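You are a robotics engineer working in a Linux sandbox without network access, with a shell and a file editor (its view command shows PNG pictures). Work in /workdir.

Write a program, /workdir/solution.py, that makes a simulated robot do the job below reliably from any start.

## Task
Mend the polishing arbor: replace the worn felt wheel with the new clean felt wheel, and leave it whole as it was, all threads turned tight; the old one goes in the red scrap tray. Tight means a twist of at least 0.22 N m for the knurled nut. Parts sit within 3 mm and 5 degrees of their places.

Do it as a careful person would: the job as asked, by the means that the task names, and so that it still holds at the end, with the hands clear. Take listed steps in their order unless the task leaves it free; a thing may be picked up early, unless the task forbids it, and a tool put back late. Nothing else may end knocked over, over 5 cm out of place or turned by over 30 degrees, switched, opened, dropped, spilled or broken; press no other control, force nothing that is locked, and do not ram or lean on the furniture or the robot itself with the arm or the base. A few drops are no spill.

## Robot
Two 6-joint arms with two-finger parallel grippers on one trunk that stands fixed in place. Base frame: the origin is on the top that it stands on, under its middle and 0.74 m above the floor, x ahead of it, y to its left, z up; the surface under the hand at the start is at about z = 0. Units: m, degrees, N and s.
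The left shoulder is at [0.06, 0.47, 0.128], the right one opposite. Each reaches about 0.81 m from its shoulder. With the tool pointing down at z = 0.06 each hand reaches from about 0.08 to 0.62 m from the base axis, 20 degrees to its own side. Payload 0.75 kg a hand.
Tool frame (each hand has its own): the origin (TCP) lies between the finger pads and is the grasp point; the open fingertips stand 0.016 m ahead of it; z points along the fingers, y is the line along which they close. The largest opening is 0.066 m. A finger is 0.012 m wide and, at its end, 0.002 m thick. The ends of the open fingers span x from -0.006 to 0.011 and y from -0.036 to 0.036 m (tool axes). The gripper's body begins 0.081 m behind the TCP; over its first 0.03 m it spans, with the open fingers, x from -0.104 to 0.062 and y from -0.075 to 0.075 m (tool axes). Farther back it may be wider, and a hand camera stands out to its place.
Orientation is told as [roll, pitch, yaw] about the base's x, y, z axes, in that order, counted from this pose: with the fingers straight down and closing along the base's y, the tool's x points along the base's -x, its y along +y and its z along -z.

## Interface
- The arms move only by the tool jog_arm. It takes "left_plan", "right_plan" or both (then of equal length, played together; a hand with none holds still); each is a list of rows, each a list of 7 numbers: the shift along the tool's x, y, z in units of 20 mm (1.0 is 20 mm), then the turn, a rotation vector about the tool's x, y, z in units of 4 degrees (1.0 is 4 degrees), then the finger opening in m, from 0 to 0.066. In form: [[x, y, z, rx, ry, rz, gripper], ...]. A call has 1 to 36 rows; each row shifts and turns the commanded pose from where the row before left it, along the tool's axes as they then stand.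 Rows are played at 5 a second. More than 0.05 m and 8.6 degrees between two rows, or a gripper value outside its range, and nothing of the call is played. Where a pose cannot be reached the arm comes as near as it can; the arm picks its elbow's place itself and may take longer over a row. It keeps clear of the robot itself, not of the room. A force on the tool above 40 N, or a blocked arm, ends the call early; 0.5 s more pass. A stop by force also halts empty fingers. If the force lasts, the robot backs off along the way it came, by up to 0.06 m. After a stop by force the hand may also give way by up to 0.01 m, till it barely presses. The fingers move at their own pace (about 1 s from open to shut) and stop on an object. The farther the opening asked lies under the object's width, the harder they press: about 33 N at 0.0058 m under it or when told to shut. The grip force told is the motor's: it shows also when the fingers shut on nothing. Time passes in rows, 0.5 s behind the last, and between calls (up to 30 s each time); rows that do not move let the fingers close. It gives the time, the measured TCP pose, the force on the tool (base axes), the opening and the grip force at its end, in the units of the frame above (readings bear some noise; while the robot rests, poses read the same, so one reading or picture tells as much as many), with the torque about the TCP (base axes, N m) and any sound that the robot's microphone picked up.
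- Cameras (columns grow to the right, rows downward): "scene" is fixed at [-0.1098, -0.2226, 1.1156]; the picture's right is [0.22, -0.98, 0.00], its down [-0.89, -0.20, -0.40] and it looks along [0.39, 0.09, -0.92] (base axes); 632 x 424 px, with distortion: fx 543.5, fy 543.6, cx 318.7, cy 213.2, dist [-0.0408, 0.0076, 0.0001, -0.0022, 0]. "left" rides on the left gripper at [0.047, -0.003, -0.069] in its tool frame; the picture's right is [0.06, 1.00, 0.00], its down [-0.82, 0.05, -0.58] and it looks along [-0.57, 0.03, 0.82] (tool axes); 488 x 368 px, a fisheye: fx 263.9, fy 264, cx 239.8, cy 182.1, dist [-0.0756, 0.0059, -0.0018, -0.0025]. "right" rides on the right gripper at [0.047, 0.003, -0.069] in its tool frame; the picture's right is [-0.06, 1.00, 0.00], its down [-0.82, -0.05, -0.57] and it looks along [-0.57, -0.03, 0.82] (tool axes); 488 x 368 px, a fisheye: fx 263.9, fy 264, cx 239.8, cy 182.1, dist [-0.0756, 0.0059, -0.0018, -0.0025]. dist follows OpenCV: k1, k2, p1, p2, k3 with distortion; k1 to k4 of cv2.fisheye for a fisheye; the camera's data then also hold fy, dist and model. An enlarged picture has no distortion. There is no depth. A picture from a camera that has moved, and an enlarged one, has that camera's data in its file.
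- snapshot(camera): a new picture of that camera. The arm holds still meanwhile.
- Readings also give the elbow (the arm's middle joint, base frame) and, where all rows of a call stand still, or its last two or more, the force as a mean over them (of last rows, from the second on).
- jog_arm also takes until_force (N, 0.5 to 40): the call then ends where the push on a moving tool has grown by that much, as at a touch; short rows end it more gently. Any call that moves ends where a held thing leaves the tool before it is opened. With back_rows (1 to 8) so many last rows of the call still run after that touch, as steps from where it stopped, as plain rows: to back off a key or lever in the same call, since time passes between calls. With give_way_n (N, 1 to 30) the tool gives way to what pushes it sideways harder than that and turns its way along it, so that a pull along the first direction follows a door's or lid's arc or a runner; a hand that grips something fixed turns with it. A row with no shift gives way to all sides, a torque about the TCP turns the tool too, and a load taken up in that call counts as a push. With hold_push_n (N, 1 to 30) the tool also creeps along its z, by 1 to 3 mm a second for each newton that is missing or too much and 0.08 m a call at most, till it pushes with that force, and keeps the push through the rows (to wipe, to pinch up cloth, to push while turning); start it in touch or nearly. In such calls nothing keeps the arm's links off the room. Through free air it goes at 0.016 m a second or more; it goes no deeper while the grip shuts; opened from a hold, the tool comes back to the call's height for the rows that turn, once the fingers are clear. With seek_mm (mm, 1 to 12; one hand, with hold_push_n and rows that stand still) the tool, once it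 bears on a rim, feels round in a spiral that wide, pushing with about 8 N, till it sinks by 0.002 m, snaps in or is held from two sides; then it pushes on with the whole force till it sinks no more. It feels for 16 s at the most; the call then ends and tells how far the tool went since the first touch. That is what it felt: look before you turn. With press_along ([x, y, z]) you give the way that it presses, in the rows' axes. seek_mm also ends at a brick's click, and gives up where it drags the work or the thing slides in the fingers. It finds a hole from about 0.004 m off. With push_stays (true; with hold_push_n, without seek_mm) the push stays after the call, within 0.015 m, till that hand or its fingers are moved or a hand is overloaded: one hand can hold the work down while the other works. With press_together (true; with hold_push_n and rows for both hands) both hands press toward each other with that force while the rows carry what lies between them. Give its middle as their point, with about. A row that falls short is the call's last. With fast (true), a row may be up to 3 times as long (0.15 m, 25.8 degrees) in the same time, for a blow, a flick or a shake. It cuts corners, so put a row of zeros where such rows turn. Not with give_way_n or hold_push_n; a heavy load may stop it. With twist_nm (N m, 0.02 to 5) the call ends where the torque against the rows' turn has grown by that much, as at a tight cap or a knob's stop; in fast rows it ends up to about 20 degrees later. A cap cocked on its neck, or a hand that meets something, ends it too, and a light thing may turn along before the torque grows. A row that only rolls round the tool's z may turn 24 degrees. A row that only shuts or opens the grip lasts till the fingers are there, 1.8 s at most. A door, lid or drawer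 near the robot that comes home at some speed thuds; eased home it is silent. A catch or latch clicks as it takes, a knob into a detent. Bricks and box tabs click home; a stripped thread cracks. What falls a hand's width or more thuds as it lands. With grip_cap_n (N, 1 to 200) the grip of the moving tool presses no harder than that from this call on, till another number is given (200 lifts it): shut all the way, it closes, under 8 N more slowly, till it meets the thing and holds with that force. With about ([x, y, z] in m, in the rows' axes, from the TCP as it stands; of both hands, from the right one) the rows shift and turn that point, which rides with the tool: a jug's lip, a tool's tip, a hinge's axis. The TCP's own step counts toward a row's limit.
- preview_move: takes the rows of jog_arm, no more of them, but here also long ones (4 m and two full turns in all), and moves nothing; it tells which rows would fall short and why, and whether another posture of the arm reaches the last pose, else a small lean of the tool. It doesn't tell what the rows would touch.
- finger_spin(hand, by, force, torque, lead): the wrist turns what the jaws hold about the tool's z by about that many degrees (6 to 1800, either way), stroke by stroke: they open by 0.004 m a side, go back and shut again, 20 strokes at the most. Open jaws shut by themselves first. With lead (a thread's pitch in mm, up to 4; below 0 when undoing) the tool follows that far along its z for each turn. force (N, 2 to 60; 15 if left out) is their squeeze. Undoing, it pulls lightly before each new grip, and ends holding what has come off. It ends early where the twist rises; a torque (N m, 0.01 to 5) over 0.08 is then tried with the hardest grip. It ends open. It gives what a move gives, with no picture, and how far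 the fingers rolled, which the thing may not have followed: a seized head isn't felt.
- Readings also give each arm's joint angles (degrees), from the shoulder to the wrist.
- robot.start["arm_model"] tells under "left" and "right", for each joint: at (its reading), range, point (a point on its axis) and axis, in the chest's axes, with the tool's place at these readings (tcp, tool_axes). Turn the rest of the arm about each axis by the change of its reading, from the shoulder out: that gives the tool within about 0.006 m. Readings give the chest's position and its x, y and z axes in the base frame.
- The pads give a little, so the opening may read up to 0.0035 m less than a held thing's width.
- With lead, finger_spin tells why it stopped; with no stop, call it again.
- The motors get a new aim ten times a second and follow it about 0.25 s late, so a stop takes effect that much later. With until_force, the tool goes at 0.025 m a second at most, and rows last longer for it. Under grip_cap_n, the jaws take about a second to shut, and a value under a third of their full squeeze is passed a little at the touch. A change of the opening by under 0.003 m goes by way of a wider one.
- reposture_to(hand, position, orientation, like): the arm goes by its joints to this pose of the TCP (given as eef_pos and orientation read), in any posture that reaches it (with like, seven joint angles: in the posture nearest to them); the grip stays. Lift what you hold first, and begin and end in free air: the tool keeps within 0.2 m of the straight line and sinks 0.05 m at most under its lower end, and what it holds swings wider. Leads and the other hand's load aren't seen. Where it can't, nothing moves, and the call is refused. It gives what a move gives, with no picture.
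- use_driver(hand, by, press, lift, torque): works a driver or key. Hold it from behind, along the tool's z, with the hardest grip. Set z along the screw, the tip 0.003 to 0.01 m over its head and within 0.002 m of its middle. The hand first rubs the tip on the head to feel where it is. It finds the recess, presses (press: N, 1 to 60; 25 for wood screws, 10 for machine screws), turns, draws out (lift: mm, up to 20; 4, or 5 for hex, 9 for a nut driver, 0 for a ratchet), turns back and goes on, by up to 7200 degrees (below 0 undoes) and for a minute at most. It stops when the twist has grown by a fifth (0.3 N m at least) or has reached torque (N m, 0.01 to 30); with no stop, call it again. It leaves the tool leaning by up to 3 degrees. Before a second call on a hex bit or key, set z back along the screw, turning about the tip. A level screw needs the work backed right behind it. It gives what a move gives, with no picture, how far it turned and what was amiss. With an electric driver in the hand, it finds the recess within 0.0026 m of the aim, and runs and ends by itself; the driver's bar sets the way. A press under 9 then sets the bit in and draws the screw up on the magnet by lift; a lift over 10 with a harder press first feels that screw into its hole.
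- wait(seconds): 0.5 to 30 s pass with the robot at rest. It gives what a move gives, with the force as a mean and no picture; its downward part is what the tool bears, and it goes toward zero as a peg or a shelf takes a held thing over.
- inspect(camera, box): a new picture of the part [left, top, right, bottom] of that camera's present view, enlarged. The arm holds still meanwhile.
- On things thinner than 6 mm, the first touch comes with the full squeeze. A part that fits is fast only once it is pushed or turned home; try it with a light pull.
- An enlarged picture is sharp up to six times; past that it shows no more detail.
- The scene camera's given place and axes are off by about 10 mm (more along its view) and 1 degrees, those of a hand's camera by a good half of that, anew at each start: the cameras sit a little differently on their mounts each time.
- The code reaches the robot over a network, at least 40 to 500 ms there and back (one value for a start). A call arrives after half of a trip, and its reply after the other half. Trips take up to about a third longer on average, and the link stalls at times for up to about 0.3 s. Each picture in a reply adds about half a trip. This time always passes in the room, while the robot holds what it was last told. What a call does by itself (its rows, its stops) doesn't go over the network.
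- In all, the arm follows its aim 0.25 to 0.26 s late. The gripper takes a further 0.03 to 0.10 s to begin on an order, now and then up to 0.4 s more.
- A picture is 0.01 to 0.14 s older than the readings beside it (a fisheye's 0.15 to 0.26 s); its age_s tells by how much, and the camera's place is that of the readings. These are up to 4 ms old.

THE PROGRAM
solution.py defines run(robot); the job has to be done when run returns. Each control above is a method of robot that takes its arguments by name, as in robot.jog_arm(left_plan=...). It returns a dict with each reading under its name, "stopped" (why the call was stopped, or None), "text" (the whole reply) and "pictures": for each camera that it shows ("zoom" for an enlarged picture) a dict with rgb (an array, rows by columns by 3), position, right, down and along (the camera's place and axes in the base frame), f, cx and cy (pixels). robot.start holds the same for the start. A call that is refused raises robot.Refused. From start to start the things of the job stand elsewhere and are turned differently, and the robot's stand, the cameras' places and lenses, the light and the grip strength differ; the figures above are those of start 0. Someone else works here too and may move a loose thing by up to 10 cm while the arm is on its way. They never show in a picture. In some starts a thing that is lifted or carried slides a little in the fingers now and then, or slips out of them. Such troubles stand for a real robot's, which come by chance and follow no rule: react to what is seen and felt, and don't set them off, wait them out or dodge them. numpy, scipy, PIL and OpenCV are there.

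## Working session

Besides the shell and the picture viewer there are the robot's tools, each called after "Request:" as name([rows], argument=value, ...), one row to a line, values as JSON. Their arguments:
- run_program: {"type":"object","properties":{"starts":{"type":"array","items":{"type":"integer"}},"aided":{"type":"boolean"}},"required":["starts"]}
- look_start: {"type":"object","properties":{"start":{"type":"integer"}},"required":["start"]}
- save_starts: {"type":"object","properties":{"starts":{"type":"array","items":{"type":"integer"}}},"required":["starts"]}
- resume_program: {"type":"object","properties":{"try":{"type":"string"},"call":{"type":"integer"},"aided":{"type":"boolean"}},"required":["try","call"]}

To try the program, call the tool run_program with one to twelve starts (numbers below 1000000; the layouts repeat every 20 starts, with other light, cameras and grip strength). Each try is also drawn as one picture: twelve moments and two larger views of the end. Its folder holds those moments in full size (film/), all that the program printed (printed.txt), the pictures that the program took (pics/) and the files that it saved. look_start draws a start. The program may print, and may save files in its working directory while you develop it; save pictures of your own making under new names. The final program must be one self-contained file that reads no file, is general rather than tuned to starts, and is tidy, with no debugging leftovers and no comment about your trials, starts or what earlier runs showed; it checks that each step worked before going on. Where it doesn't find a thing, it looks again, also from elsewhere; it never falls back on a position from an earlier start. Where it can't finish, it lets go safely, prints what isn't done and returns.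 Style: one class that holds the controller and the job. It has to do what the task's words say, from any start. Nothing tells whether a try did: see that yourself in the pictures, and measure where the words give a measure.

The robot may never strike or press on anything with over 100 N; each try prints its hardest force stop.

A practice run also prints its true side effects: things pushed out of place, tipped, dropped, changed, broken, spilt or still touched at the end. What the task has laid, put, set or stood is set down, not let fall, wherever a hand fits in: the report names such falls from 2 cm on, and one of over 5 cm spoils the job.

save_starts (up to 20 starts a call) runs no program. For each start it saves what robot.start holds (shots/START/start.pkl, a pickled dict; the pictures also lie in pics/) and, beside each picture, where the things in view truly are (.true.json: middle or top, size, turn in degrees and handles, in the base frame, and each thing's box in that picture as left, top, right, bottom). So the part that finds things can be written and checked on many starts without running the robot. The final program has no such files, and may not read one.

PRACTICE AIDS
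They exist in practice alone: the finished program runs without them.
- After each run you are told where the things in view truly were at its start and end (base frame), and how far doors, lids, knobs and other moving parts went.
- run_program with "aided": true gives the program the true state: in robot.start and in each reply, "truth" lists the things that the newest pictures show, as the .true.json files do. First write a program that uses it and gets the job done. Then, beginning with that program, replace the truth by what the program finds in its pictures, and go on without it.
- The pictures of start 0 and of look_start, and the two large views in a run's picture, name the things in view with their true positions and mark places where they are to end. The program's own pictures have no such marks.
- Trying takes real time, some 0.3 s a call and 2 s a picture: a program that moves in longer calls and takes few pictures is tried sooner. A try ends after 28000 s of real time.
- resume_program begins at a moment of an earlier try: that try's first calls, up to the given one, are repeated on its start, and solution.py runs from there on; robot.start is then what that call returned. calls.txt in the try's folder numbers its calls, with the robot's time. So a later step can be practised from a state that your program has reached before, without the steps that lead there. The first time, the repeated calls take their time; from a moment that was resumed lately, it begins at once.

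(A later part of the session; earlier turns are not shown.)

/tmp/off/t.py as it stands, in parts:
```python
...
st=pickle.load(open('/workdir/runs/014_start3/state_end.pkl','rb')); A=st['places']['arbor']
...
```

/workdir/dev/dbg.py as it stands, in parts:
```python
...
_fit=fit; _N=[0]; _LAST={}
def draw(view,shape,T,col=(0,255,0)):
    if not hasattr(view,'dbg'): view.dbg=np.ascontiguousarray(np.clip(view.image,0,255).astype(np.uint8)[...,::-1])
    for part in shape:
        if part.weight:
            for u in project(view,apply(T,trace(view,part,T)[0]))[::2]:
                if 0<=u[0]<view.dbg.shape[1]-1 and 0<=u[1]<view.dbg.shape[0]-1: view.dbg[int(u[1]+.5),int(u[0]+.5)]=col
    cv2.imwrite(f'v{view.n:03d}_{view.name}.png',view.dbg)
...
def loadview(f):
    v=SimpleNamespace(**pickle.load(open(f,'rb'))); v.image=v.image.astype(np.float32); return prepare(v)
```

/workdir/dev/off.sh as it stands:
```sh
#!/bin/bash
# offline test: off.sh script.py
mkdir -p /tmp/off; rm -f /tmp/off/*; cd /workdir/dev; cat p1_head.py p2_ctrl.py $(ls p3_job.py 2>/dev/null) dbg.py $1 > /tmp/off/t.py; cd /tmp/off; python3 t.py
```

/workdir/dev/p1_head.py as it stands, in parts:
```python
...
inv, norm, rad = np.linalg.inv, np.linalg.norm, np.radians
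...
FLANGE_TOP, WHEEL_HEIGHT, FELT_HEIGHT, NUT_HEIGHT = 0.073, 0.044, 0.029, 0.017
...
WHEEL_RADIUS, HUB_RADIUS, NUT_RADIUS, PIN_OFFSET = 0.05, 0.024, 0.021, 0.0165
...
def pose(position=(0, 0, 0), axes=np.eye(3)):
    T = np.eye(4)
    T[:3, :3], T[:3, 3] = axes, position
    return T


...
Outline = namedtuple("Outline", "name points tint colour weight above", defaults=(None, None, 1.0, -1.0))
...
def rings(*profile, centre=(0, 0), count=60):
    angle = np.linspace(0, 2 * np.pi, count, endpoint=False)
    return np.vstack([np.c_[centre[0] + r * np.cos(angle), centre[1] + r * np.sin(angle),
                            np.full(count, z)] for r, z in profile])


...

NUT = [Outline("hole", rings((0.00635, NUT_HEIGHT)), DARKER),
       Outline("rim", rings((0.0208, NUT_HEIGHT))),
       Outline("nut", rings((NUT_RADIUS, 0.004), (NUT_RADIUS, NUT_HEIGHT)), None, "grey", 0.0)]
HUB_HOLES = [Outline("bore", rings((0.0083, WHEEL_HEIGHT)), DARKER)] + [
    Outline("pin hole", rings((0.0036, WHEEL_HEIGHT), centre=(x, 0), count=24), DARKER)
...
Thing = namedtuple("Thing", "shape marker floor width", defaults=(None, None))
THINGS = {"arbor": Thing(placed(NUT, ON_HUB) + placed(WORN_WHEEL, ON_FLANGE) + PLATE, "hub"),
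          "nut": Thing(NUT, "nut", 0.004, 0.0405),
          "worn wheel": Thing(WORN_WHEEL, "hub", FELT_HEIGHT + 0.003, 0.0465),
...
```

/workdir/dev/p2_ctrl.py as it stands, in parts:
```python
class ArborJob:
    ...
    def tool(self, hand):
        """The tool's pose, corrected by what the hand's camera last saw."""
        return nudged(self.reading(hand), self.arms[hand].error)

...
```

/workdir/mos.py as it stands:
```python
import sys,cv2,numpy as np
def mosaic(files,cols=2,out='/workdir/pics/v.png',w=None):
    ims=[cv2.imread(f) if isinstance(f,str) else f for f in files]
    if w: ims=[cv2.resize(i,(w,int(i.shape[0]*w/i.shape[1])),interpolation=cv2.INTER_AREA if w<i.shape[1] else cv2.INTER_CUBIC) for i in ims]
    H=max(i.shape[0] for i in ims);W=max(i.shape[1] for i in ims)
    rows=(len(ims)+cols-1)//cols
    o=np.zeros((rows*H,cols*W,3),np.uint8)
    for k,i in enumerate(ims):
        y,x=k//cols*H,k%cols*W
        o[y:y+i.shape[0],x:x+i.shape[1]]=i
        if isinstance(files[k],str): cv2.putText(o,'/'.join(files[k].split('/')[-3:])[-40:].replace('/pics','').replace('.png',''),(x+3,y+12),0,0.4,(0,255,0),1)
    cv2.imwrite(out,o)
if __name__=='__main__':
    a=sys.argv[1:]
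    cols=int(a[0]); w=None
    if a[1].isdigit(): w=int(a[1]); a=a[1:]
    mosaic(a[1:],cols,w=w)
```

```bash
cd /workdir; cat dev/p3_job.py
```

```text
    # ------------------------------------------------------------ getting about

    def stretch(self, hand, T):
        """How far the wrist is from the shoulder with the tool at this pose."""
        return norm(apply(T, [0, 0, -0.2]) - self.arms[hand].points[1])

    def facing(self, hand, position, lean=0.0):
        return pose(position, tool_axes(self.bearing(hand, position)[0], lean))

    def easiest(self, *positions):
        """The hand that reaches all these positions with the least lean, and that lean."""
        for lean in LEANS:
            for hand in sorted(HANDS, key=lambda hand: self.bearing(hand, positions[0])[1]):
                if all(self.stretch(hand, self.facing(hand, p, lean)) < REACH for p in positions):
                    return hand, lean
        raise Trouble("the work is out of reach")

    def travel(self, hand, goal):
        """Go to a pose, by way of a height at which the hand and its load clear the work."""
        here, stations = self.tool(hand), [goal]
        if norm((goal - here)[:2, 3]) > 0.02 or norm(difference(goal, here)[3:]) > rad(15):
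            stations[:0] = [raised(T, CLEAR - T[2, 3]) for T in (here, goal) if T[2, 3] < CLEAR - 0.005]
        for T in stations:
            if self.move(hand, T):
                raise Setback("the hand met something on its way")

    def park(self, hand):
        shoulder = self.arms[hand].points[1]
        goal = self.facing(hand, np.array([shoulder[0] + 0.2, 0.9 * shoulder[1], 0.24]))
        if norm(difference(goal, self.tool(hand))[:3]) > 0.03:
            self.travel(hand, goal)

    def roll(self, hand, angle, rise=0.0, step=rad(22), **options):
        """Turn the upright tool anticlockwise about its own axis, rising as it goes."""
        start, count = self.arms[hand].command, max(1, int(np.ceil(abs(angle) / step - 1e-6)))
        return self.play(hand, [start @ pose(-UP * rise * k / count, yawed(-angle * k / count))
                                for k in range(1, count + 1)], **options)

    def wrist_roll(self, hand):
        T = self.reading(hand)
        return wrap(yaw_of(T[:3, :3] @ DOWN) - self.bearing(hand, T[:3, 3])[0])

    def twist(self, hand):
        """The torque that resists a clockwise turn of the tool."""
        return -self.reading(hand)[:3, 2] @ self.now[hand + "_wrist_torque"]

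    # ------------------------------------------------------------ finding things

    def look_past(self, camera, name, points=None):
        """A picture for finding a thing, in which whatever else the hand holds is masked out."""
        view = self.look(camera, points)
        arm = self.arms.get(camera)
        if arm and arm.load not in (None, name):
            held = placed(THINGS[arm.load].shape, self.tool(camera) @ arm.held)
            view.hidden |= cover(view, [part.points for part in held], 5)
        return view

    def examine(self, camera, name, guess, slack=(0.02, 0.1, 0.1)):
        """The pose of a thing that is close to where it is expected, or None."""
        shape = self.things[name].shape
        view = self.look_past(camera, name, apply(guess, points_of(shape)))
        result = fit(view, shape, guess, 30, slack)
        if convincing(view, result) and name.endswith("wheel"):
            result = fit(view, HUB_HOLES + shape, turned_to_holes(view, result.pose), 6, slack)
        return result.pose if convincing(view, result) else None

    def find(self, camera, name, guess):
        """The pose of a thing that is anywhere in a camera's view, or None."""
        shape, marker = self.things[name][:2]
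        view = self.look_past(camera, name)
        reach, slack = (12, (0.02, 0.02, 0.5)) if camera == "scene" else (30, (0.02, 0.1, 0.5))
        for start in candidates(view, shape, guess, marker):
            yaws = rad([0, 45, 90, 135] if name in ("arbor", "tray") else [0])
            rough = max((fit(view, shape, start @ pose(axes=yawed(yaw)), reach, slack) for yaw in yaws),
                        key=lambda result: result.score)
            if min(rough.fill.values()) > 0.3 and rough.score > 0.2:
                seen = self.examine(camera, name, rough.pose, slack)
                if seen is not None:
                    return seen
        return None

    def observe(self, hand, name):
        """Look at a thing from a hand, and bring the hand's error and the thing's place up to date."""
        known = self.places[name]
        seen = self.examine(hand, name, known)
        if seen is None:
            seen = self.find(hand, name, known)
        if seen is None:
            return False
        if name != "arbor":
            self.places[name] = pose(seen[:3, 3] * [1, 1, 0], levelled(seen)[:3, :3])
        elif abs(yaw_of(seen[:3, :3] @ known[:3, :3].T)) > np.pi / 2:
            seen = seen @ pose(axes=yawed(np.pi))
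        if name != "tray":
            self.anchor(hand, seen, self.places[name])
        return True

    def search(self, name):
        """Find a thing anywhere on the bench: with the scene camera, or else with the hands' own."""
        for hand in HANDS:
            self.park(hand)
        for camera, lookout in [("scene", None)] + LOOKOUTS + [("scene", None)]:
            if lookout:
                self.travel(camera, pose(lookout, tool_axes(0)))
            seen = self.find(camera, name, np.eye(4))
            eye = self.eye(camera)[:3, 3]
            if lookout:
                self.park(camera)
            if seen is not None:
                foot = eye + (seen[:3, 3] - eye) * eye[2] / (eye[2] - seen[2, 3])
                self.places[name] = pose(foot, levelled(seen)[:3, :3])
                if camera == "scene" and name == "arbor":
                    self.anchor(camera, seen, self.places[name])
                return
        raise Trouble(f"the {name} is nowhere to be seen")

    def free_spots(self, hand):
        """Bare places on the bench, clear of the work and within easy reach, the best first."""
        view, arbor, spots = self.bench, self.places["arbor"][:3, 3], []
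        for x in np.arange(0.08, arbor[0] + 0.03, 0.02):
            for y in np.arange(-0.4, 0.4, 0.02):
                p = np.array([x, y, 0])
                if 0.25 < self.bearing(hand, p)[1] < 0.48:
                    room = min([norm(p) - 0.03] + [norm(p - T[:3, 3]) for T in self.places.values()])
                    spots.append((bareness(view, p) + 10 * min(room, 0.19) - norm(p - arbor), x, y))
        return [np.array([x, y, 0]) for _, x, y in sorted(spots, reverse=True)]

    # ------------------------------------------------------------ handling

    def grasp_pose(self, name, T, axes):
        """The tool's pose for holding a thing that stands at T."""
        tips = np.array([[-0.003, 0, TIP], [0.009, 0, TIP]]) @ axes.T
        pad = axes @ [0.001, 0, 0.009]
        return pose(T[:3, 3] + [-pad[0], -pad[1], THINGS[name].floor - tips[:, 2].min()], axes)

    def placing_pose(self, hand, position):
        """The tool's pose for standing what it holds level at a position."""
        T = inv(self.arms[hand].held)
        return pose(position, yawed(self.bearing(hand, position)[0] - yaw_of(T[:3, :3] @ DOWN))) @ T

    def approach(self, hand, name, goal, heights):
        """Come down on goal(), a pose by a thing, looking at the thing from each of these heights."""
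        stage = 0
        for _ in range(12):
            aim = goal()
            self.travel(hand, raised(aim, heights[stage]))
            if not self.observe(hand, name):
                self.search(name)
                stage = 0
            elif norm((goal() - aim)[:3, 3]) > 0.02:
                stage = 0
            elif stage + 1 < len(heights):
                stage += 1
            else:
                return
        raise Trouble(f"the hand could not be brought to the {name}")

    def take_hold(self, hand, name, T):
        """Shut the fingers on a thing that stands at T."""
        arm = self.arms[hand]
        self.grip(hand, 0)
        if abs(self.gap(hand) - THINGS[name].width) > 0.004:
            raise Setback(f"the fingers did not shut on the {name}")
        arm.load, arm.held = name, inv(self.tool(hand)) @ T

    def check_hold(self, hand):
        """See how the load really sits in the fingers."""
        arm = self.arms[hand]
        seen = self.examine(hand, arm.load, self.tool(hand) @ arm.held)
        if seen is None:
            raise Setback(f"the {arm.load} does not sit right in the fingers")
        arm.held = inv(self.tool(hand)) @ seen

    def pick(self, hand, name, axes):
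        """Take a thing up from the bench, with the tool in axes()."""
        def goal():
            return self.grasp_pose(name, self.places[name], axes())

        self.approach(hand, name, goal, (0.07, 0.03, 0))
        self.settle(hand, goal())
        self.take_hold(hand, name, self.places[name])
        self.move(hand, raised(goal(), 0.015), 0.05)
        self.check_hold(hand)

    def lower(self, hand, goal, beyond=0.02):
        """Come down in steps towards a pose until the load bears.  Returns how far over it that is."""
        heights = [(self.tool(hand) - goal)[2, 3]]
        for height in np.arange(heights[0] - 0.003, -beyond, -0.003):
            stopped = self.move(hand, raised(goal, height), free=False)
            heights.append((self.tool(hand) - goal)[2, 3])
            if stopped or (len(heights) > 3 and heights[-3] - heights[-1] < 0.0012):
                return heights[-1]
        raise Setback("nothing bears the load")

    def release(self, hand):
        """Stop pressing, open the fingers and lift them clear."""
        self.move(hand, self.tool(hand), free=False)
        self.arms[hand].load = None
        self.grip(hand, OPEN)
        self.move(hand, raised(self.tool(hand), 0.04), 0.06)

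    def set_down(self, hand, position):
        name = self.arms[hand].load
        self.check_hold(hand)
        goal = self.placing_pose(hand, position)
        self.travel(hand, raised(goal, 0.015))
        self.lower(hand, goal)
        self.places[name] = pose(position * [1, 1, 0], levelled(goal @ self.arms[hand].held)[:3, :3])
        self.release(hand)

    def put_aside(self, hand):
        """Set the load down on a bare place on the bench."""
        spots = self.free_spots(hand)
        while spots:
            spot = spots[0]
            self.travel(hand, raised(self.placing_pose(hand, spot), 0.07))
            if bareness(self.look_past(hand, "bench"), spot) > 0.8:
                return self.set_down(hand, spot)
            spots = [p for p in spots if norm(p - spot) > 0.1]
        raise Trouble("there is no room on the bench")

    # ------------------------------------------------------------ the job

    def survey(self):
        """Calibrate the hand cameras and find the arbor, the clean wheel and the tray."""
        for hand in HANDS:
            self.park(hand)
        for hand in HANDS:
            lookouts = [position for name, position in LOOKOUTS if name == hand]
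            while not self.calibrate(hand):
                if not lookouts:
                    raise Trouble(f"the {hand} camera does not show its fingers")
                self.travel(hand, pose(lookouts.pop(), tool_axes(0)))
        for name in ("arbor", "clean wheel", "tray"):
            self.search(name)
        self.bench = self.look("scene")

        # A hand knows better than the scene camera where the work is as a whole.
        hand, lean = self.easiest(self.places["arbor"][:3, 3] + 0.22 * UP)
        self.approach(hand, "arbor", lambda: self.facing(hand, self.places["arbor"][:3, 3], lean), (0.22,))
        shift = pose(-self.arms[hand].error[:3] * [1, 1, 0])
        self.arms[hand].error[:2] = 0
        self.scene = self.bench.camera = shift @ self.scene
        self.places = {name: shift @ T for name, T in self.places.items()}

    def nut_hand(self):
        """The hand that is nearer the arbor.  The other one gets out of its way."""
        hand = min(HANDS, key=lambda hand: self.bearing(hand, self.places["arbor"][:3, 3])[1])
        self.park(OTHER[hand])
        return hand

    def over_stud(self, hand, rise, roll):
        """The tool's pose for holding the nut this far over its seat, with the wrist at this roll."""
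        arbor = self.places["arbor"][:3, 3]
        return pose(arbor + UP * (NUT_SEAT + rise + THINGS["nut"].floor + TIP),
                    tool_axes(self.bearing(hand, arbor)[0] + roll))

    def grip_nut(self, hand, rise, roll):
        """Open, wind the wrist to this roll, and grip the nut on the stud."""
        self.arms[hand].load = None
        self.grip(hand, 0.055)
        self.roll(hand, roll - self.wrist_roll(hand))
        self.settle(hand, self.over_stud(hand, rise, self.wrist_roll(hand)), 0.0008)
        self.take_hold(hand, "nut", raised(self.places["arbor"], NUT_SEAT + rise))

    def lifts_off(self, hand):
        """Try the nut with a light pull."""
        here = self.tool(hand)
        self.move(hand, raised(here, 0.01), free=False)
        if (self.tool(hand) - here)[2, 3] > 0.004:
            return True
        self.move(hand, here, free=False)
        return False

    def remove_nut(self):
        hand, rise = self.nut_hand(), 0.0
        self.approach(hand, "arbor", lambda: self.over_stud(hand, rise, 0), (0.03, 0))
        for _ in range(14):
            self.grip_nut(hand, rise, -STROKE / 2)
            rise = min(rise + LEAD, THREAD)
            ending = rise > THREAD - LEAD
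            self.roll(hand, STROKE, LEAD + 0.004 * ending)
            if ending and self.lifts_off(hand):
                break
        else:
            raise Trouble("the nut does not come off")
        self.move(hand, self.over_stud(hand, 0.04, self.wrist_roll(hand)), 0.05)
        self.things["arbor"] = Thing([STUD] + placed(WORN_WHEEL, ON_FLANGE) + PLATE, "hub")
        self.roll(hand, -self.wrist_roll(hand))
        self.put_aside(hand)

    def scrap_worn_wheel(self):
        arbor = self.places["arbor"]
        hand, lean = self.easiest(arbor[:3, 3] + CLEAR * UP, self.places["tray"][:3, 3] + 0.12 * UP)
        self.park(OTHER[hand])
        goal = self.grasp_pose("worn wheel", arbor @ ON_FLANGE, self.facing(hand, arbor[:3, 3], lean)[:3, :3])
        self.approach(hand, "arbor", lambda: goal, (0.06, 0.03))
        seen = self.examine(hand, "worn wheel", arbor @ ON_FLANGE)
        if seen is None:
            raise Setback("the worn wheel's pin holes do not show")
        self.seat = pose(arbor[:3, 3] + FLANGE_TOP * UP, levelled(seen)[:3, :3])
        self.approach(hand, "arbor", lambda: goal, (0,))
        self.settle(hand, goal)
        self.take_hold(hand, "worn wheel", self.seat)
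        self.move(hand, raised(goal, 0.07), 0.03, free=False)
        self.things["arbor"] = Thing(SPINDLE + PLATE, "plate")
        self.check_hold(hand)
        self.approach(hand, "tray", lambda: self.placing_pose(hand, self.places["tray"][:3, 3]), (0.06,))
        self.set_down(hand, self.places["tray"][:3, 3] + 0.004 * UP)
        if not self.observe(hand, "worn wheel"):
            raise Setback("the worn wheel is not in the tray")

    def wheel_axes(self, hand, axes):
        """How to hold the clean wheel so that its holes meet the pins once the tool is in these axes."""
        wheel = self.places["clean wheel"]
        heading, yaw = self.bearing(hand, wheel[:3, 3])[0], yaw_of(axes @ DOWN)
        wanted = yaw + yaw_of(wheel[:3, :3] @ self.seat[:3, :3].T)
        return yawed(heading + wrap(wanted - heading, np.pi) - yaw) @ axes

    def plan_wheel(self):
        """The hand and the most upright tool axes that reach both the clean wheel and the arbor."""
        wheel, seat = self.places["clean wheel"][:3, 3], self.seat[:3, 3]
        for lean in LEANS:
            for swing in sorted(rad(np.arange(-60, 61, 10)), key=abs):
                for hand in sorted(HANDS, key=lambda hand: self.bearing(hand, wheel)[1]):
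                    axes = tool_axes(self.bearing(hand, seat)[0] + swing, lean)
                    if max(self.stretch(hand, pose(seat + 0.117 * UP, axes)), self.stretch(
                            hand, pose(wheel + 0.12 * UP, self.wheel_axes(hand, axes)))) < REACH:
                        return hand, axes
        raise Trouble("the clean wheel is out of reach")

    def mount_clean_wheel(self):
        hand, axes = self.plan_wheel()
        arm = self.arms[hand]
        self.park(OTHER[hand])

        # The wheel will hide the spindle, so the hand's error there is taken beforehand.
        above = raised(self.grasp_pose("clean wheel", self.seat, axes), 0.06)
        self.approach(hand, "arbor", lambda: above, (0.015, 0))
        error = arm.error
        self.pick(hand, "clean wheel", lambda: self.wheel_axes(hand, axes))
        self.travel(hand, raised(above, 0.015))
        arm.error = error
        self.check_hold(hand)
        goal = min((self.seat @ pose(axes=yawed(angle)) @ inv(arm.held) for angle in (0, np.pi)),
                   key=lambda T: norm(difference(T, above)))
        self.settle(hand, raised(goal, 0.061), 0.0004)
        over = self.lower(hand, goal)
        if over > 0.004:
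            raise Trouble(f"stuck {over}")
        self.release(hand)
        self.things["arbor"] = Thing([STUD] + placed(CLEAN_WHEEL, ON_FLANGE) + PLATE, "hub")
        del self.places["clean wheel"]
        if not self.observe(hand, "arbor"):
            raise Trouble("not seated")

    def fit_nut(self):
        hand = self.nut_hand()
        arm = self.arms[hand]
        self.pick(hand, "nut", lambda: self.facing(hand, self.places["nut"][:3, 3])[:3, :3])
        self.approach(hand, "arbor", lambda: self.over_stud(hand, THREAD, 0), (0.035,))
        self.roll(hand, STROKE / 2 - self.wrist_roll(hand))
        goal = self.over_stud(hand, THREAD, STROKE / 2)
        self.approach(hand, "arbor", lambda: goal, (0.015,))
        self.check_hold(hand)
        goal[:3, 3] += apply(self.places["arbor"], UP * (NUT_SEAT + THREAD)) - (goal @ arm.held)[:3, 3]
        self.settle(hand, raised(goal, 0.006), 0.0004)
        self.lower(hand, goal)
        self.roll(hand, -STROKE, -LEAD, rad(8))
        self.move(hand, self.tool(hand), free=False)
        if self.lifts_off(hand):
            raise Trouble("the thread did not take")
        rise, drag = THREAD, []
        for _ in range(12):
            rise = max(rise - LEAD, 0)
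            self.grip_nut(hand, rise, STROKE / 2)
            if not self.roll(hand, -STROKE, -min(LEAD, rise), rad(8), twist_nm=0.15):
                drag.append(self.twist(hand))
                continue
            for _ in range(12):
                self.roll(hand, rad(-1.5))
                if self.twist(hand) > TIGHT + np.median(drag or [0.1]):
                    self.release(hand)
                    return
        raise Trouble("not tight")
```

```bash
cd /workdir; for s in 0 1 2 3 4 5 6 7; do echo == $s; tail -n 12 runs/017_start$s/log.txt | cut -c1-200; done
```

```text
== 0
#75 115s jog_ar l 13  [307.9 123.9 145. ] [-2.4, 0.3, 161.7] F [-0.5, 0.2, 0.1] M 0.04 g 0.0554 0.1 
#76 116s jog_ar l 2  [308.4 124.  142.8] [-2.8, -0.2, 155.6] F [-4.7, 8.0, -3.3] M -0.02 g 0.0554 0.1 
#79 119s jog_ar l 3  [310.1 122.8 144.9] [-2.7, 0.1, 155.7] F [-4.2, 5.3, -0.1] M 0.01 g 0.0401 33.3 
#80 123s jog_ar l 14  [309.1 122.7 146.9] [-0.7, -2.6, 83.4] F [-2.6, 2.8, -5.3] M 0.02 g 0.0401 32.9 
PULL True 6.1 F -6
#82 125s jog_ar l 3  [308.2 122.6 170.4] [-0.3, -2.8, 77.8] F [0.4, -0.4, -7.6] M 0.0 g 0.0401 32.9 
#83 127s jog_ar l 7  [309.4 121.8 173.9] [2.2, 1.2, -54.5] F [3.2, -4.8, -2.8] M -0.01 g 0.0401 33.1 
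#85 131s jog_ar l 10  [299.1 320.8 190.9] [2.3, -0.2, -38.3] F [6.1, -4.5, 1.5] M 0.03 g 0.0401 32.9 
#86 132s jog_ar l 6  [299.4 320.4  90.1] [2.1, 0.0, -38.2] F [0.1, -0.8, 3.3] M 0.02 g 0.0401 32.7 
   fit v88 0.23 hole:10 rim:59 nut:0/0.90 moved mm   4.5  -2.0  -4.1 deg   6.2   7.2  -0.4
FAILED remove_nut Setback('the nut does not sit right in the fingers') call 88
== saved fail at call 88
== 1
#59 113s jog_ar l 3  [262.   74.9 145. ] [-1.2, -4.3, 75.8] F [5.9, -10.4, 1.1] M 0.03 g 0.0549 0.1 
#60 116s jog_ar l 13  [261.7  74.6 145.6] [-4.4, 0.2, 152.9] F [0.1, -1.2, -2.9] M 0.0 g 0.0549 0.1 
#62 119s jog_ar l 3  [262.   74.5 145.5] [-4.4, -0.1, 147.5] F [0.3, -1.5, -0.2] M 0.03 g 0.041 32.8 
#63 123s jog_ar l 14  [261.4  74.7 146.2] [-1.3, -4.4, 75.1] F [-1.0, 1.0, -2.9] M -0.03 g 0.041 32.5 
PULL True 6.3 F -4
#65 126s jog_ar l 3  [260.5  75.2 170.3] [-0.4, -4.8, 69.7] F [0.7, -1.4, -6.0] M 0.01 g 0.041 32.7 
#66 128s jog_ar l 7  [260.5  75.  173.8] [3.8, 2.9, -62.7] F [3.1, -4.5, -2.6] M 0.03 g 0.041 32.6 
#68 131s jog_ar l 9  [179.3 241.8 191.2] [3.9, 1.9, -67.1] F [2.5, -6.9, -1.7] M 0.04 g 0.041 32.7 
#69 134s jog_ar l 6  [180.6 240.6  92.3] [3.7, 2.9, -67.4] F [-0.2, 0.1, 2.8] M 0.01 g 0.041 32.9 
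   fit v71 0.30 hole:7 rim:76 nut:0/0.81 moved mm   1.1  -1.2  -2.3 deg   3.8   1.3   1.5
FAILED remove_nut Setback('the nut does not sit right in the fingers') call 71
== saved fail at call 71
== 2
#60 121s jog_ar r 3  [304.3 -30.5 148.9] [-1.7, -1.1, -159.2] F [4.2, 5.3, 0.2] M 0.02 g 0.0549 0.1 
#61 125s jog_ar r 13  [304.5 -30.1 148.6] [-1.4, 1.6, -83.1] F [1.0, 0.8, -2.4] M -0.01 g 0.0549 0.1 
#67 132s jog_ar r 3  [303.3 -30.9 147.9] [-1.6, 1.0, -86.5] F [0.8, 3.1, -0.7] M 0.0 g 0.0412 32.7 
#68 136s jog_ar r 14  [303.4 -30.2 155.2] [-1.7, -1.0, -158.9] F [4.7, 8.9, 0.4] M 0.01 g 0.0412 32.8 
PULL True 9.7 F -6
#70 138s jog_ar r 2  [303.6 -31.2 177.2] [-1.4, -1.2, -162.6] F [-7.6, -13.0, -6.5] M -0.02 g 0.0412 33.5 
#71 141s jog_ar r 7  [302.9 -30.2 177.4] [2.1, 0.0, 61.1] F [-5.4, -7.3, -4.0] M -0.01 g 0.0412 33.0 
#73 145s jog_ar r 11  [ 141.2 -178.3  193.9] [1.8, -1.5, 71.0] F [3.0, 8.5, 2.1] M 0.06 g 0.0412 32.1 
#74 147s jog_ar r 6  [ 140.4 -178.5   93.5] [1.9, -1.0, 70.7] F [0.3, 0.7, 2.8] M 0.01 g 0.0412 33.1 
   fit v76 0.31 hole:8 rim:79 nut:0/0.88 moved mm   1.1   2.7  -3.4 deg  -7.2   2.3  -0.4
FAILED remove_nut Setback('the nut does not sit right in the fingers') call 76
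== saved fail at call 76
== 3
#65 109s jog_ar l 3  [308.6  25.7 145.7] [0.9, -2.6, 83.2] F [-2.4, 5.7, -2.8] M 0.0 g 0.0548 0.1 
#66 112s jog_ar l 14  [308.8  25.3 146.2] [-1.9, -1.2, 155.6] F [1.8, -2.8, -2.7] M 0.03 g 0.0548 0.0 
#68 115s jog_ar l 3  [308.9  24.4 146.8] [-1.8, -0.7, 155.4] F [7.6, -14.8, 3.2] M 0.0 g 0.0404 32.8 
#69 118s jog_ar l 14  [307.   24.9 149.9] [0.4, -2.1, 82.7] F [0.1, -0.5, -4.1] M 0.02 g 0.0406 32.9 
PULL True 9.0 F -5
#71 120s jog_ar l 2  [307.4  25.1 175.7] [0.5, -2.3, 82.8] F [-8.1, 14.3, -5.2] M 0.03 g 0.0406 32.5 
#72 122s jog_ar l 7  [308.   24.4 175.9] [0.8, 2.0, -60.5] F [-0.7, 0.7, 1.0] M 0.02 g 0.0406 32.7 
#74 125s jog_ar l 9  [197.5 179.5 192.5] [0.7, 1.4, -64.1] F [3.9, -8.7, 1.4] M -0.02 g 0.0406 33.0 
#75 127s jog_ar l 6  [200.7 179.9  91.5] [0.8, 1.8, -64.1] F [0.6, -1.6, 3.3] M 0.04 g 0.0406 32.7 
   fit v77 0.26 hole:3 rim:75 nut:0/0.89 moved mm   2.6  -4.6  -4.4 deg   8.2   2.1   1.8
FAILED remove_nut Setback('the nut does not sit right in the fingers') call 77
== saved fail at call 77
== 4
#59 121s jog_ar l 3  [306.5  19.4 145.8] [-1.1, -1.5, 83.9] F [8.2, -15.3, 1.4] M 0.02 g 0.0553 0.1 
#60 125s jog_ar l 14  [305.5  19.6 145.5] [-1.6, 0.5, 155.0] F [2.0, -3.9, -2.3] M -0.01 g 0.0553 0.0 
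#62 128s jog_ar l 3  [306.8  18.9 145.3] [-1.5, 1.1, 156.5] F [-0.6, 0.6, -3.6] M -0.01 g 0.0402 33.1 
#63 132s jog_ar l 14  [305.   19.6 148.7] [-1.4, -1.4, 84.2] F [1.7, -1.7, -4.5] M 0.0 g 0.0402 33.2 
PULL True 9.9 F -7
#65 134s jog_ar l 2  [304.7  18.3 172.8] [-1.2, -1.3, 85.1] F [-7.7, 13.3, -6.2] M -0.02 g 0.0402 33.2 
#66 136s jog_ar l 7  [305.5  17.9 173.1] [1.7, 0.3, -60.8] F [-2.4, 4.1, -2.9] M -0.04 g 0.0402 32.8 
#68 141s jog_ar l 12  [119.4 202.6 191.7] [2.0, -0.2, -75.7] F [2.0, -6.8, 0.9] M -0.01 g 0.0402 32.1 
#69 144s jog_ar l 6  [120.7 201.3  89.4] [1.9, 0.7, -75.7] F [-0.5, -1.7, 2.3] M 0.03 g 0.0402 32.8 
   fit v71 0.27 hole:4 rim:72 nut:0/0.88 moved mm   1.4  -4.3  -3.8 deg   7.5   0.7   3.4
FAILED remove_nut Setback('the nut does not sit right in the fingers') call 71
== saved fail at call 71
== 5
#69 126s jog_ar r 3  [201.2 -31.4 148.4] [-1.5, -1.4, -145.3] F [1.8, 6.5, 0.9] M 0.01 g 0.0551 0.1 
#70 130s jog_ar r 14  [201.1 -31.3 148.2] [-1.7, 1.1, -71.7] F [1.4, 4.4, 1.0] M 0.01 g 0.0551 0.0 
#74 135s jog_ar r 3  [203.1 -32.7 147.1] [-1.7, 1.2, -72.7] F [2.2, 5.7, -0.6] M -0.01 g 0.0414 32.7 
#75 139s jog_ar r 14  [201.  -32.  149.2] [-1.8, -1.5, -144.7] F [-0.7, 1.9, -6.5] M -0.04 g 0.0414 33.1 
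PULL True 8.1 F -6
#77 141s jog_ar r 3  [201.7 -33.  173.1] [-1.5, -1.8, -145.6] F [0.5, 0.8, -6.4] M -0.01 g 0.0414 32.6 
#78 144s jog_ar r 7  [202.4 -33.5 175.6] [2.1, 0.4, 72.3] F [-0.4, -0.7, -6.7] M 0.0 g 0.0414 32.2 
#80 147s jog_ar r 9  [  80.2 -155.8  195.6] [1.8, -1.7, 85.4] F [1.1, 10.2, 1.2] M 0.0 g 0.0414 33.1 
#81 150s jog_ar r 6  [  80.5 -158.4   92.6] [1.8, -1.4, 85.7] F [-0.1, 1.8, 2.6] M 0.05 g 0.0414 33.1 
   fit v83 0.37 hole:13 rim:85 nut:0/0.82 moved mm  -0.1   1.9  -1.5 deg  -3.4   0.2  -0.3
FAILED remove_nut Setback('the nut does not sit right in the fingers') call 83
== saved fail at call 83
== 6
#75 114s jog_ar r 3  [252.6 -22.6 146.6] [0.3, 1.9, -145.1] F [3.7, 10.5, 2.5] M 0.02 g 0.055 0.0 
#76 117s jog_ar r 14  [253.1 -23.8 147.4] [2.0, 0.1, -77.2] F [-1.7, -1.7, -3.3] M 0.01 g 0.055 0.0 
#80 122s jog_ar r 3  [252.5 -22.9 141.9] [1.6, 0.4, -72.5] F [2.4, 5.7, 0.8] M -0.03 g 0.0412 32.0 
#81 125s jog_ar r 14  [252.7 -23.4 143.9] [0.1, 1.6, -145.0] F [2.4, 5.0, -0.5] M -0.03 g 0.0412 32.7 
PULL True 5.1 F -6
#83 127s jog_ar r 3  [253.2 -24.8 168.9] [0.8, 1.4, -141.1] F [0.6, 0.2, -6.2] M -0.02 g 0.0412 32.1 
#84 129s jog_ar r 7  [253.2 -25.1 171.5] [-1.4, -0.8, 67.3] F [2.8, 6.5, -1.4] M 0.0 g 0.0412 32.6 
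#86 133s jog_ar r 12  [  80.  -199.6  191.4] [-2.1, -1.8, 89.8] F [0.0, 6.8, -0.1] M 0.03 g 0.0412 32.5 
#87 135s jog_ar r 6  [  79.9 -199.9   86.3] [-1.7, -1.0, 89.6] F [0.1, 1.0, 2.6] M -0.01 g 0.0412 33.1 
   fit v89 0.27 hole:1 rim:77 nut:0/0.86 moved mm   0.2   2.3  -1.8 deg  -5.3  -0.3  -0.8
FAILED remove_nut Setback('the nut does not sit right in the fingers') call 89
== saved fail at call 89
== 7
#60 102s jog_ar l 3  [257.8  68.7 149.2] [-2.1, -2.1, 76.2] F [-0.6, 3.1, -3.1] M -0.06 g 0.0549 0.0 
#61 106s jog_ar l 13  [257.3  68.3 149.2] [-2.5, 1.5, 152.5] F [0.3, 0.8, -1.0] M 0.04 g 0.0549 0.0 
#64 109s jog_ar l 3  [258.   69.  146.8] [-2.7, 1.1, 150.0] F [2.6, -7.2, -0.5] M 0.0 g 0.0412 32.8 
#65 112s jog_ar l 14  [257.5  69.2 147.9] [-2.0, -2.1, 77.7] F [0.9, -2.0, -5.7] M -0.01 g 0.0412 32.9 
PULL True 4.2 F -6
#67 114s jog_ar l 3  [256.9  69.4 172.4] [-1.1, -2.5, 74.8] F [-0.4, 0.4, -7.1] M 0.0 g 0.0412 33.0 
#68 116s jog_ar l 7  [257.2  69.3 173.8] [2.6, 0.9, -63.6] F [1.6, -3.7, -4.7] M -0.04 g 0.0412 32.2 
#70 120s jog_ar l 8  [120.4 159.9 193.1] [2.6, 0.7, -81.6] F [1.6, -8.2, 1.0] M -0.03 g 0.0412 32.0 
#71 122s jog_ar l 6  [119.9 159.3  92.7] [2.4, 1.0, -82.1] F [0.4, -2.0, 2.3] M 0.01 g 0.0412 32.4 
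   fit v73 0.33 hole:6 rim:84 nut:0/0.82 moved mm   0.4  -1.5  -1.1 deg   3.4   0.5   0.3
FAILED remove_nut Setback('the nut does not sit right in the fingers') call 73
== saved fail at call 73
```

```bash
cd /workdir; python3 mos.py 4 488 runs/017_start0/v088_left.png runs/017_start1/v071_left.png runs/017_start2/v076_right.png runs/017_start3/v077_left.png runs/017_start4/v071_left.png runs/017_start5/v083_right.png runs/017_start6/v089_right.png runs/017_start7/v073_left.png
```

```text
(no output)
```

View /workdir/pics/v.png

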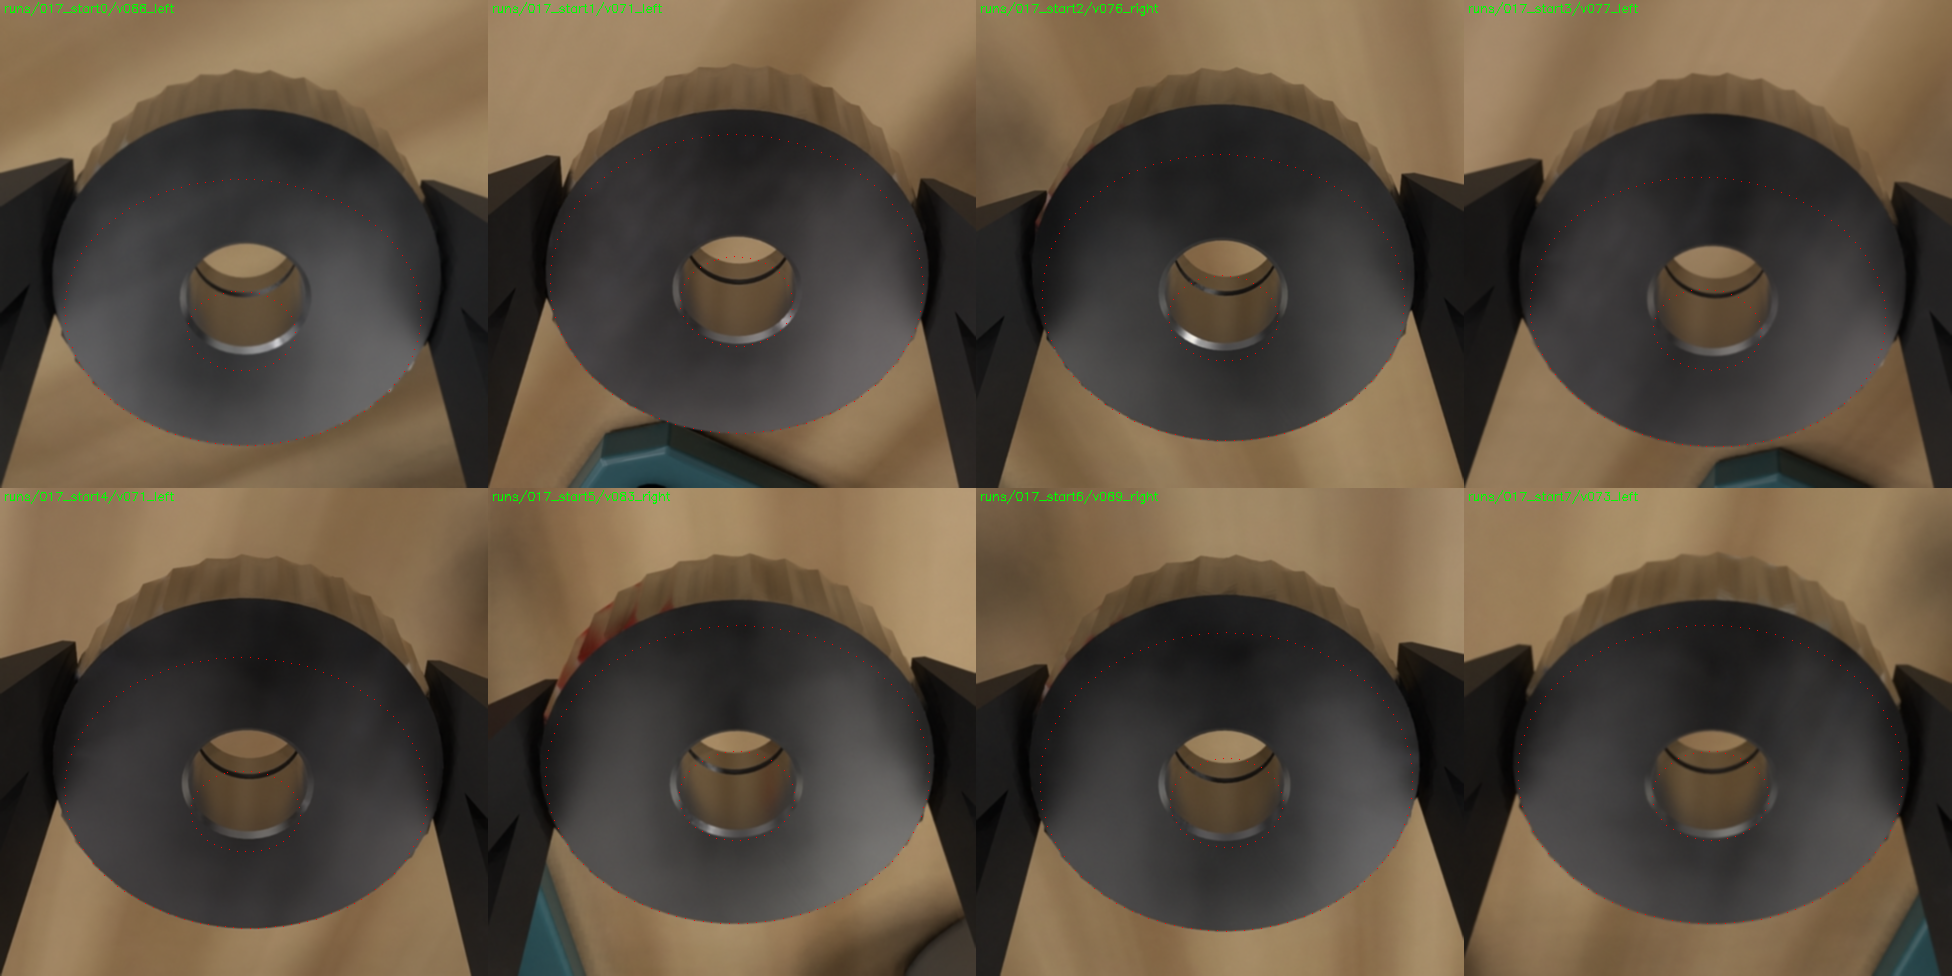

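```bash
cd /workdir; python3 - <<'E'
import re
s=open('dev/p1_head.py').read()
old=s[s.index('NUT = [Outline("hole"'):s.index('HUB_HOLES =')]
new='''NUT = [Outline("hole", rings((0.0062, NUT_HEIGHT - 0.0007))),
       Outline("face", rings((0.0208, NUT_HEIGHT)), None, "grey"),
       Outline("knurl", rings((NUT_RADIUS, 0.004), (NUT_RADIUS, NUT_HEIGHT)), None, "any", 0.0)]
'''
s=s.replace(old,new).replace('Thing(NUT, "nut", 0.004','Thing(NUT, "face", 0.004')
open('dev/p1_head.py','w').write(s)
E
cat > dev/t20.py <<'E'
import glob
for k,f in enumerate(['0/v088','1/v071','2/v076','3/v077','4/v071','5/v083','6/v089','7/v073']):
    v=loadview('/workdir/runs/017_start'+f+'.pkl'); st=pickle.load(open('/workdir/runs/017_start'+f[0]+'/state_fail.pkl','rb'))
    h=v.name; held=st['arms'][h].held
    for d in [(0,0,0),(0.003,0,0),(-0.003,0,0.002),(0,0,-0.003)]:
        r=_fit(v,NUT,v.tool@pose(d)@held,30)
        H=inv(v.tool)@r.pose
        print(k,'%.2f'%r.score,r.hits,'%.2f'%r.fill['face'],(H[:3,3]*1e3).round(1),np.degrees(H[:2,2]).round(1),'| guess',(held[:3,3]*1e3).round(1),np.degrees(held[:2,2]).round(1))
    v.n=k; draw(v,NUT,r.pose)
E
dev/off.sh t20.py; python3 mos.py 4 488 /tmp/off/v00*.png
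```

```text
0 0.59 {'hole': 1, 'face': 153, 'knurl': 0} 0.91 [-1.1  0.3 20.5] [ 0.  -0.6] | guess [-0.7 -0.  20.8] [ 0.  -0.1]
0 0.57 {'hole': 2, 'face': 147, 'knurl': 0} 0.91 [-1.1  0.3 20.5] [ 0.  -0.5] | guess [-0.7 -0.  20.8] [ 0.  -0.1]
0 0.56 {'hole': 2, 'face': 145, 'knurl': 0} 0.91 [-1.1  0.3 20.5] [ 0.  -0.6] | guess [-0.7 -0.  20.8] [ 0.  -0.1]
0 0.57 {'hole': 2, 'face': 147, 'knurl': 0} 0.91 [-1.   0.3 20.4] [-0.  -0.5] | guess [-0.7 -0.  20.8] [ 0.  -0.1]
1 0.64 {'hole': 3, 'face': 169, 'knurl': 0} 0.89 [-0.8  0.2 21.8] [-0.  -0.2] | guess [-0.7 -0.1 21. ] [0.1 0.1]
1 0.63 {'hole': 3, 'face': 166, 'knurl': 0} 0.89 [-0.8  0.2 21.8] [-0.  -0.2] | guess [-0.7 -0.1 21. ] [0.1 0.1]
1 0.64 {'hole': 3, 'face': 170, 'knurl': 0} 0.89 [-0.8  0.2 21.8] [-0.  -0.2] | guess [-0.7 -0.1 21. ] [0.1 0.1]
1 0.64 {'hole': 4, 'face': 169, 'knurl': 0} 0.89 [-0.8  0.2 21.8] [-0.  -0.2] | guess [-0.7 -0.1 21. ] [0.1 0.1]
2 0.62 {'hole': 4, 'face': 162, 'knurl': 0} 0.90 [ 0.2  0.  21.4] [-0.5 -0. ] | guess [ 0.6  0.1 20.6] [-0.2  0. ]
2 0.61 {'hole': 3, 'face': 159, 'knurl': 0} 0.90 [ 0.3  0.  21.4] [-0.5 -0.1] | guess [ 0.6  0.1 20.6] [-0.2  0. ]
2 0.63 {'hole': 3, 'face': 165, 'knurl': 0} 0.90 [ 0.3  0.  21.4] [-0.5 -0.1] | guess [ 0.6  0.1 20.6] [-0.2  0. ]
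2 0.65 {'hole': 3, 'face': 170, 'knurl': 0} 0.90 [ 0.3  0.  21.4] [-0.5 -0.1] | guess [ 0.6  0.1 20.6] [-0.2  0. ]
3 0.64 {'hole': 2, 'face': 168, 'knurl': 0} 0.89 [-1.3 -0.  20.8] [ 0.1 -0.2] | guess [-0.6 -0.2 21. ] [ 0.3 -0. ]
3 0.62 {'hole': 2, 'face': 162, 'knurl': 0} 0.89 [-1.3 -0.  20.8] [ 0.1 -0.3] | guess [-0.6 -0.2 21. ] [ 0.3 -0. ]
3 0.65 {'hole': 2, 'face': 171, 'knurl': 0} 0.89 [-1.3 -0.  20.8] [ 0.1 -0.2] | guess [-0.6 -0.2 21. ] [ 0.3 -0. ]
3 0.64 {'hole': 1, 'face': 168, 'knurl': 0} 0.89 [-1.3 -0.  20.8] [ 0.1 -0.3] | guess [-0.6 -0.2 21. ] [ 0.3 -0. ]
4 0.61 {'hole': 1, 'face': 159, 'knurl': 0} 0.89 [-1.4  0.2 20.5] [ 0.2 -0.3] | guess [-1.  -0.1 20.4] [0.2 0.1]
4 0.62 {'hole': 2, 'face': 160, 'knurl': 0} 0.89 [-1.4  0.2 20.5] [ 0.2 -0.4] | guess [-1.  -0.1 20.4] [0.2 0.1]
4 0.63 {'hole': 2, 'face': 164, 'knurl': 0} 0.89 [-1.4  0.2 20.5] [ 0.2 -0.3] | guess [-1.  -0.1 20.4] [0.2 0.1]
4 0.62 {'hole': 2, 'face': 162, 'knurl': 0} 0.89 [-1.4  0.2 20.5] [ 0.2 -0.4] | guess [-1.  -0.1 20.4] [0.2 0.1]
5 0.62 {'hole': 4, 'face': 157, 'knurl': 0} 0.90 [ 1.5  0.  19.8] [-0.3 -0. ] | guess [ 1.9 -0.3 19.4] [-0.3 -0.1]
5 0.63 {'hole': 4, 'face': 159, 'knurl': 0} 0.90 [ 1.5 -0.  19.8] [-0.4 -0. ] | guess [ 1.9 -0.3 19.4] [-0.3 -0.1]
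5 0.62 {'hole': 5, 'face': 158, 'knurl': 0} 0.90 [ 1.5  0.  19.8] [-0.3 -0. ] | guess [ 1.9 -0.3 19.4] [-0.3 -0.1]
5 0.64 {'hole': 5, 'face': 163, 'knurl': 0} 0.90 [ 1.5  0.  19.8] [-0.4 -0.1] | guess [ 1.9 -0.3 19.4] [-0.3 -0.1]
6 0.64 {'hole': 3, 'face': 167, 'knurl': 0} 0.90 [-0.4 -0.  18.3] [-0.1  0. ] | guess [-0.3 -0.2 18.6] [ 0.1 -0.1]
6 0.65 {'hole': 4, 'face': 167, 'knurl': 0} 0.90 [-0.4 -0.  18.2] [-0.2  0. ] | guess [-0.3 -0.2 18.6] [ 0.1 -0.1]
6 0.64 {'hole': 5, 'face': 163, 'knurl': 0} 0.90 [-0.4 -0.  18.3] [-0.2  0. ] | guess [-0.3 -0.2 18.6] [ 0.1 -0.1]
6 0.63 {'hole': 5, 'face': 160, 'knurl': 0} 0.90 [-0.4  0.  18.2] [-0.2  0. ] | guess [-0.3 -0.2 18.6] [ 0.1 -0.1]
7 0.60 {'hole': 1, 'face': 158, 'knurl': 0} 0.90 [-0.5  0.1 20.6] [-0.1 -0.1] | guess [-0.3  0.1 20.6] [ 0.  -0.1]
7 0.59 {'hole': 3, 'face': 154, 'knurl': 0} 0.90 [-0.5  0.2 20.6] [-0.1 -0.1] | guess [-0.3  0.1 20.6] [ 0.  -0.1]
7 0.62 {'hole': 2, 'face': 162, 'knurl': 0} 0.90 [-0.5  0.2 20.6] [-0.1 -0.1] | guess [-0.3  0.1 20.6] [ 0.  -0.1]
7 0.61 {'hole': 1, 'face': 161, 'knurl': 0} 0.90 [-0.5  0.2 20.6] [-0.1 -0.1] | guess [-0.3  0.1 20.6] [ 0.  -0.1]
```

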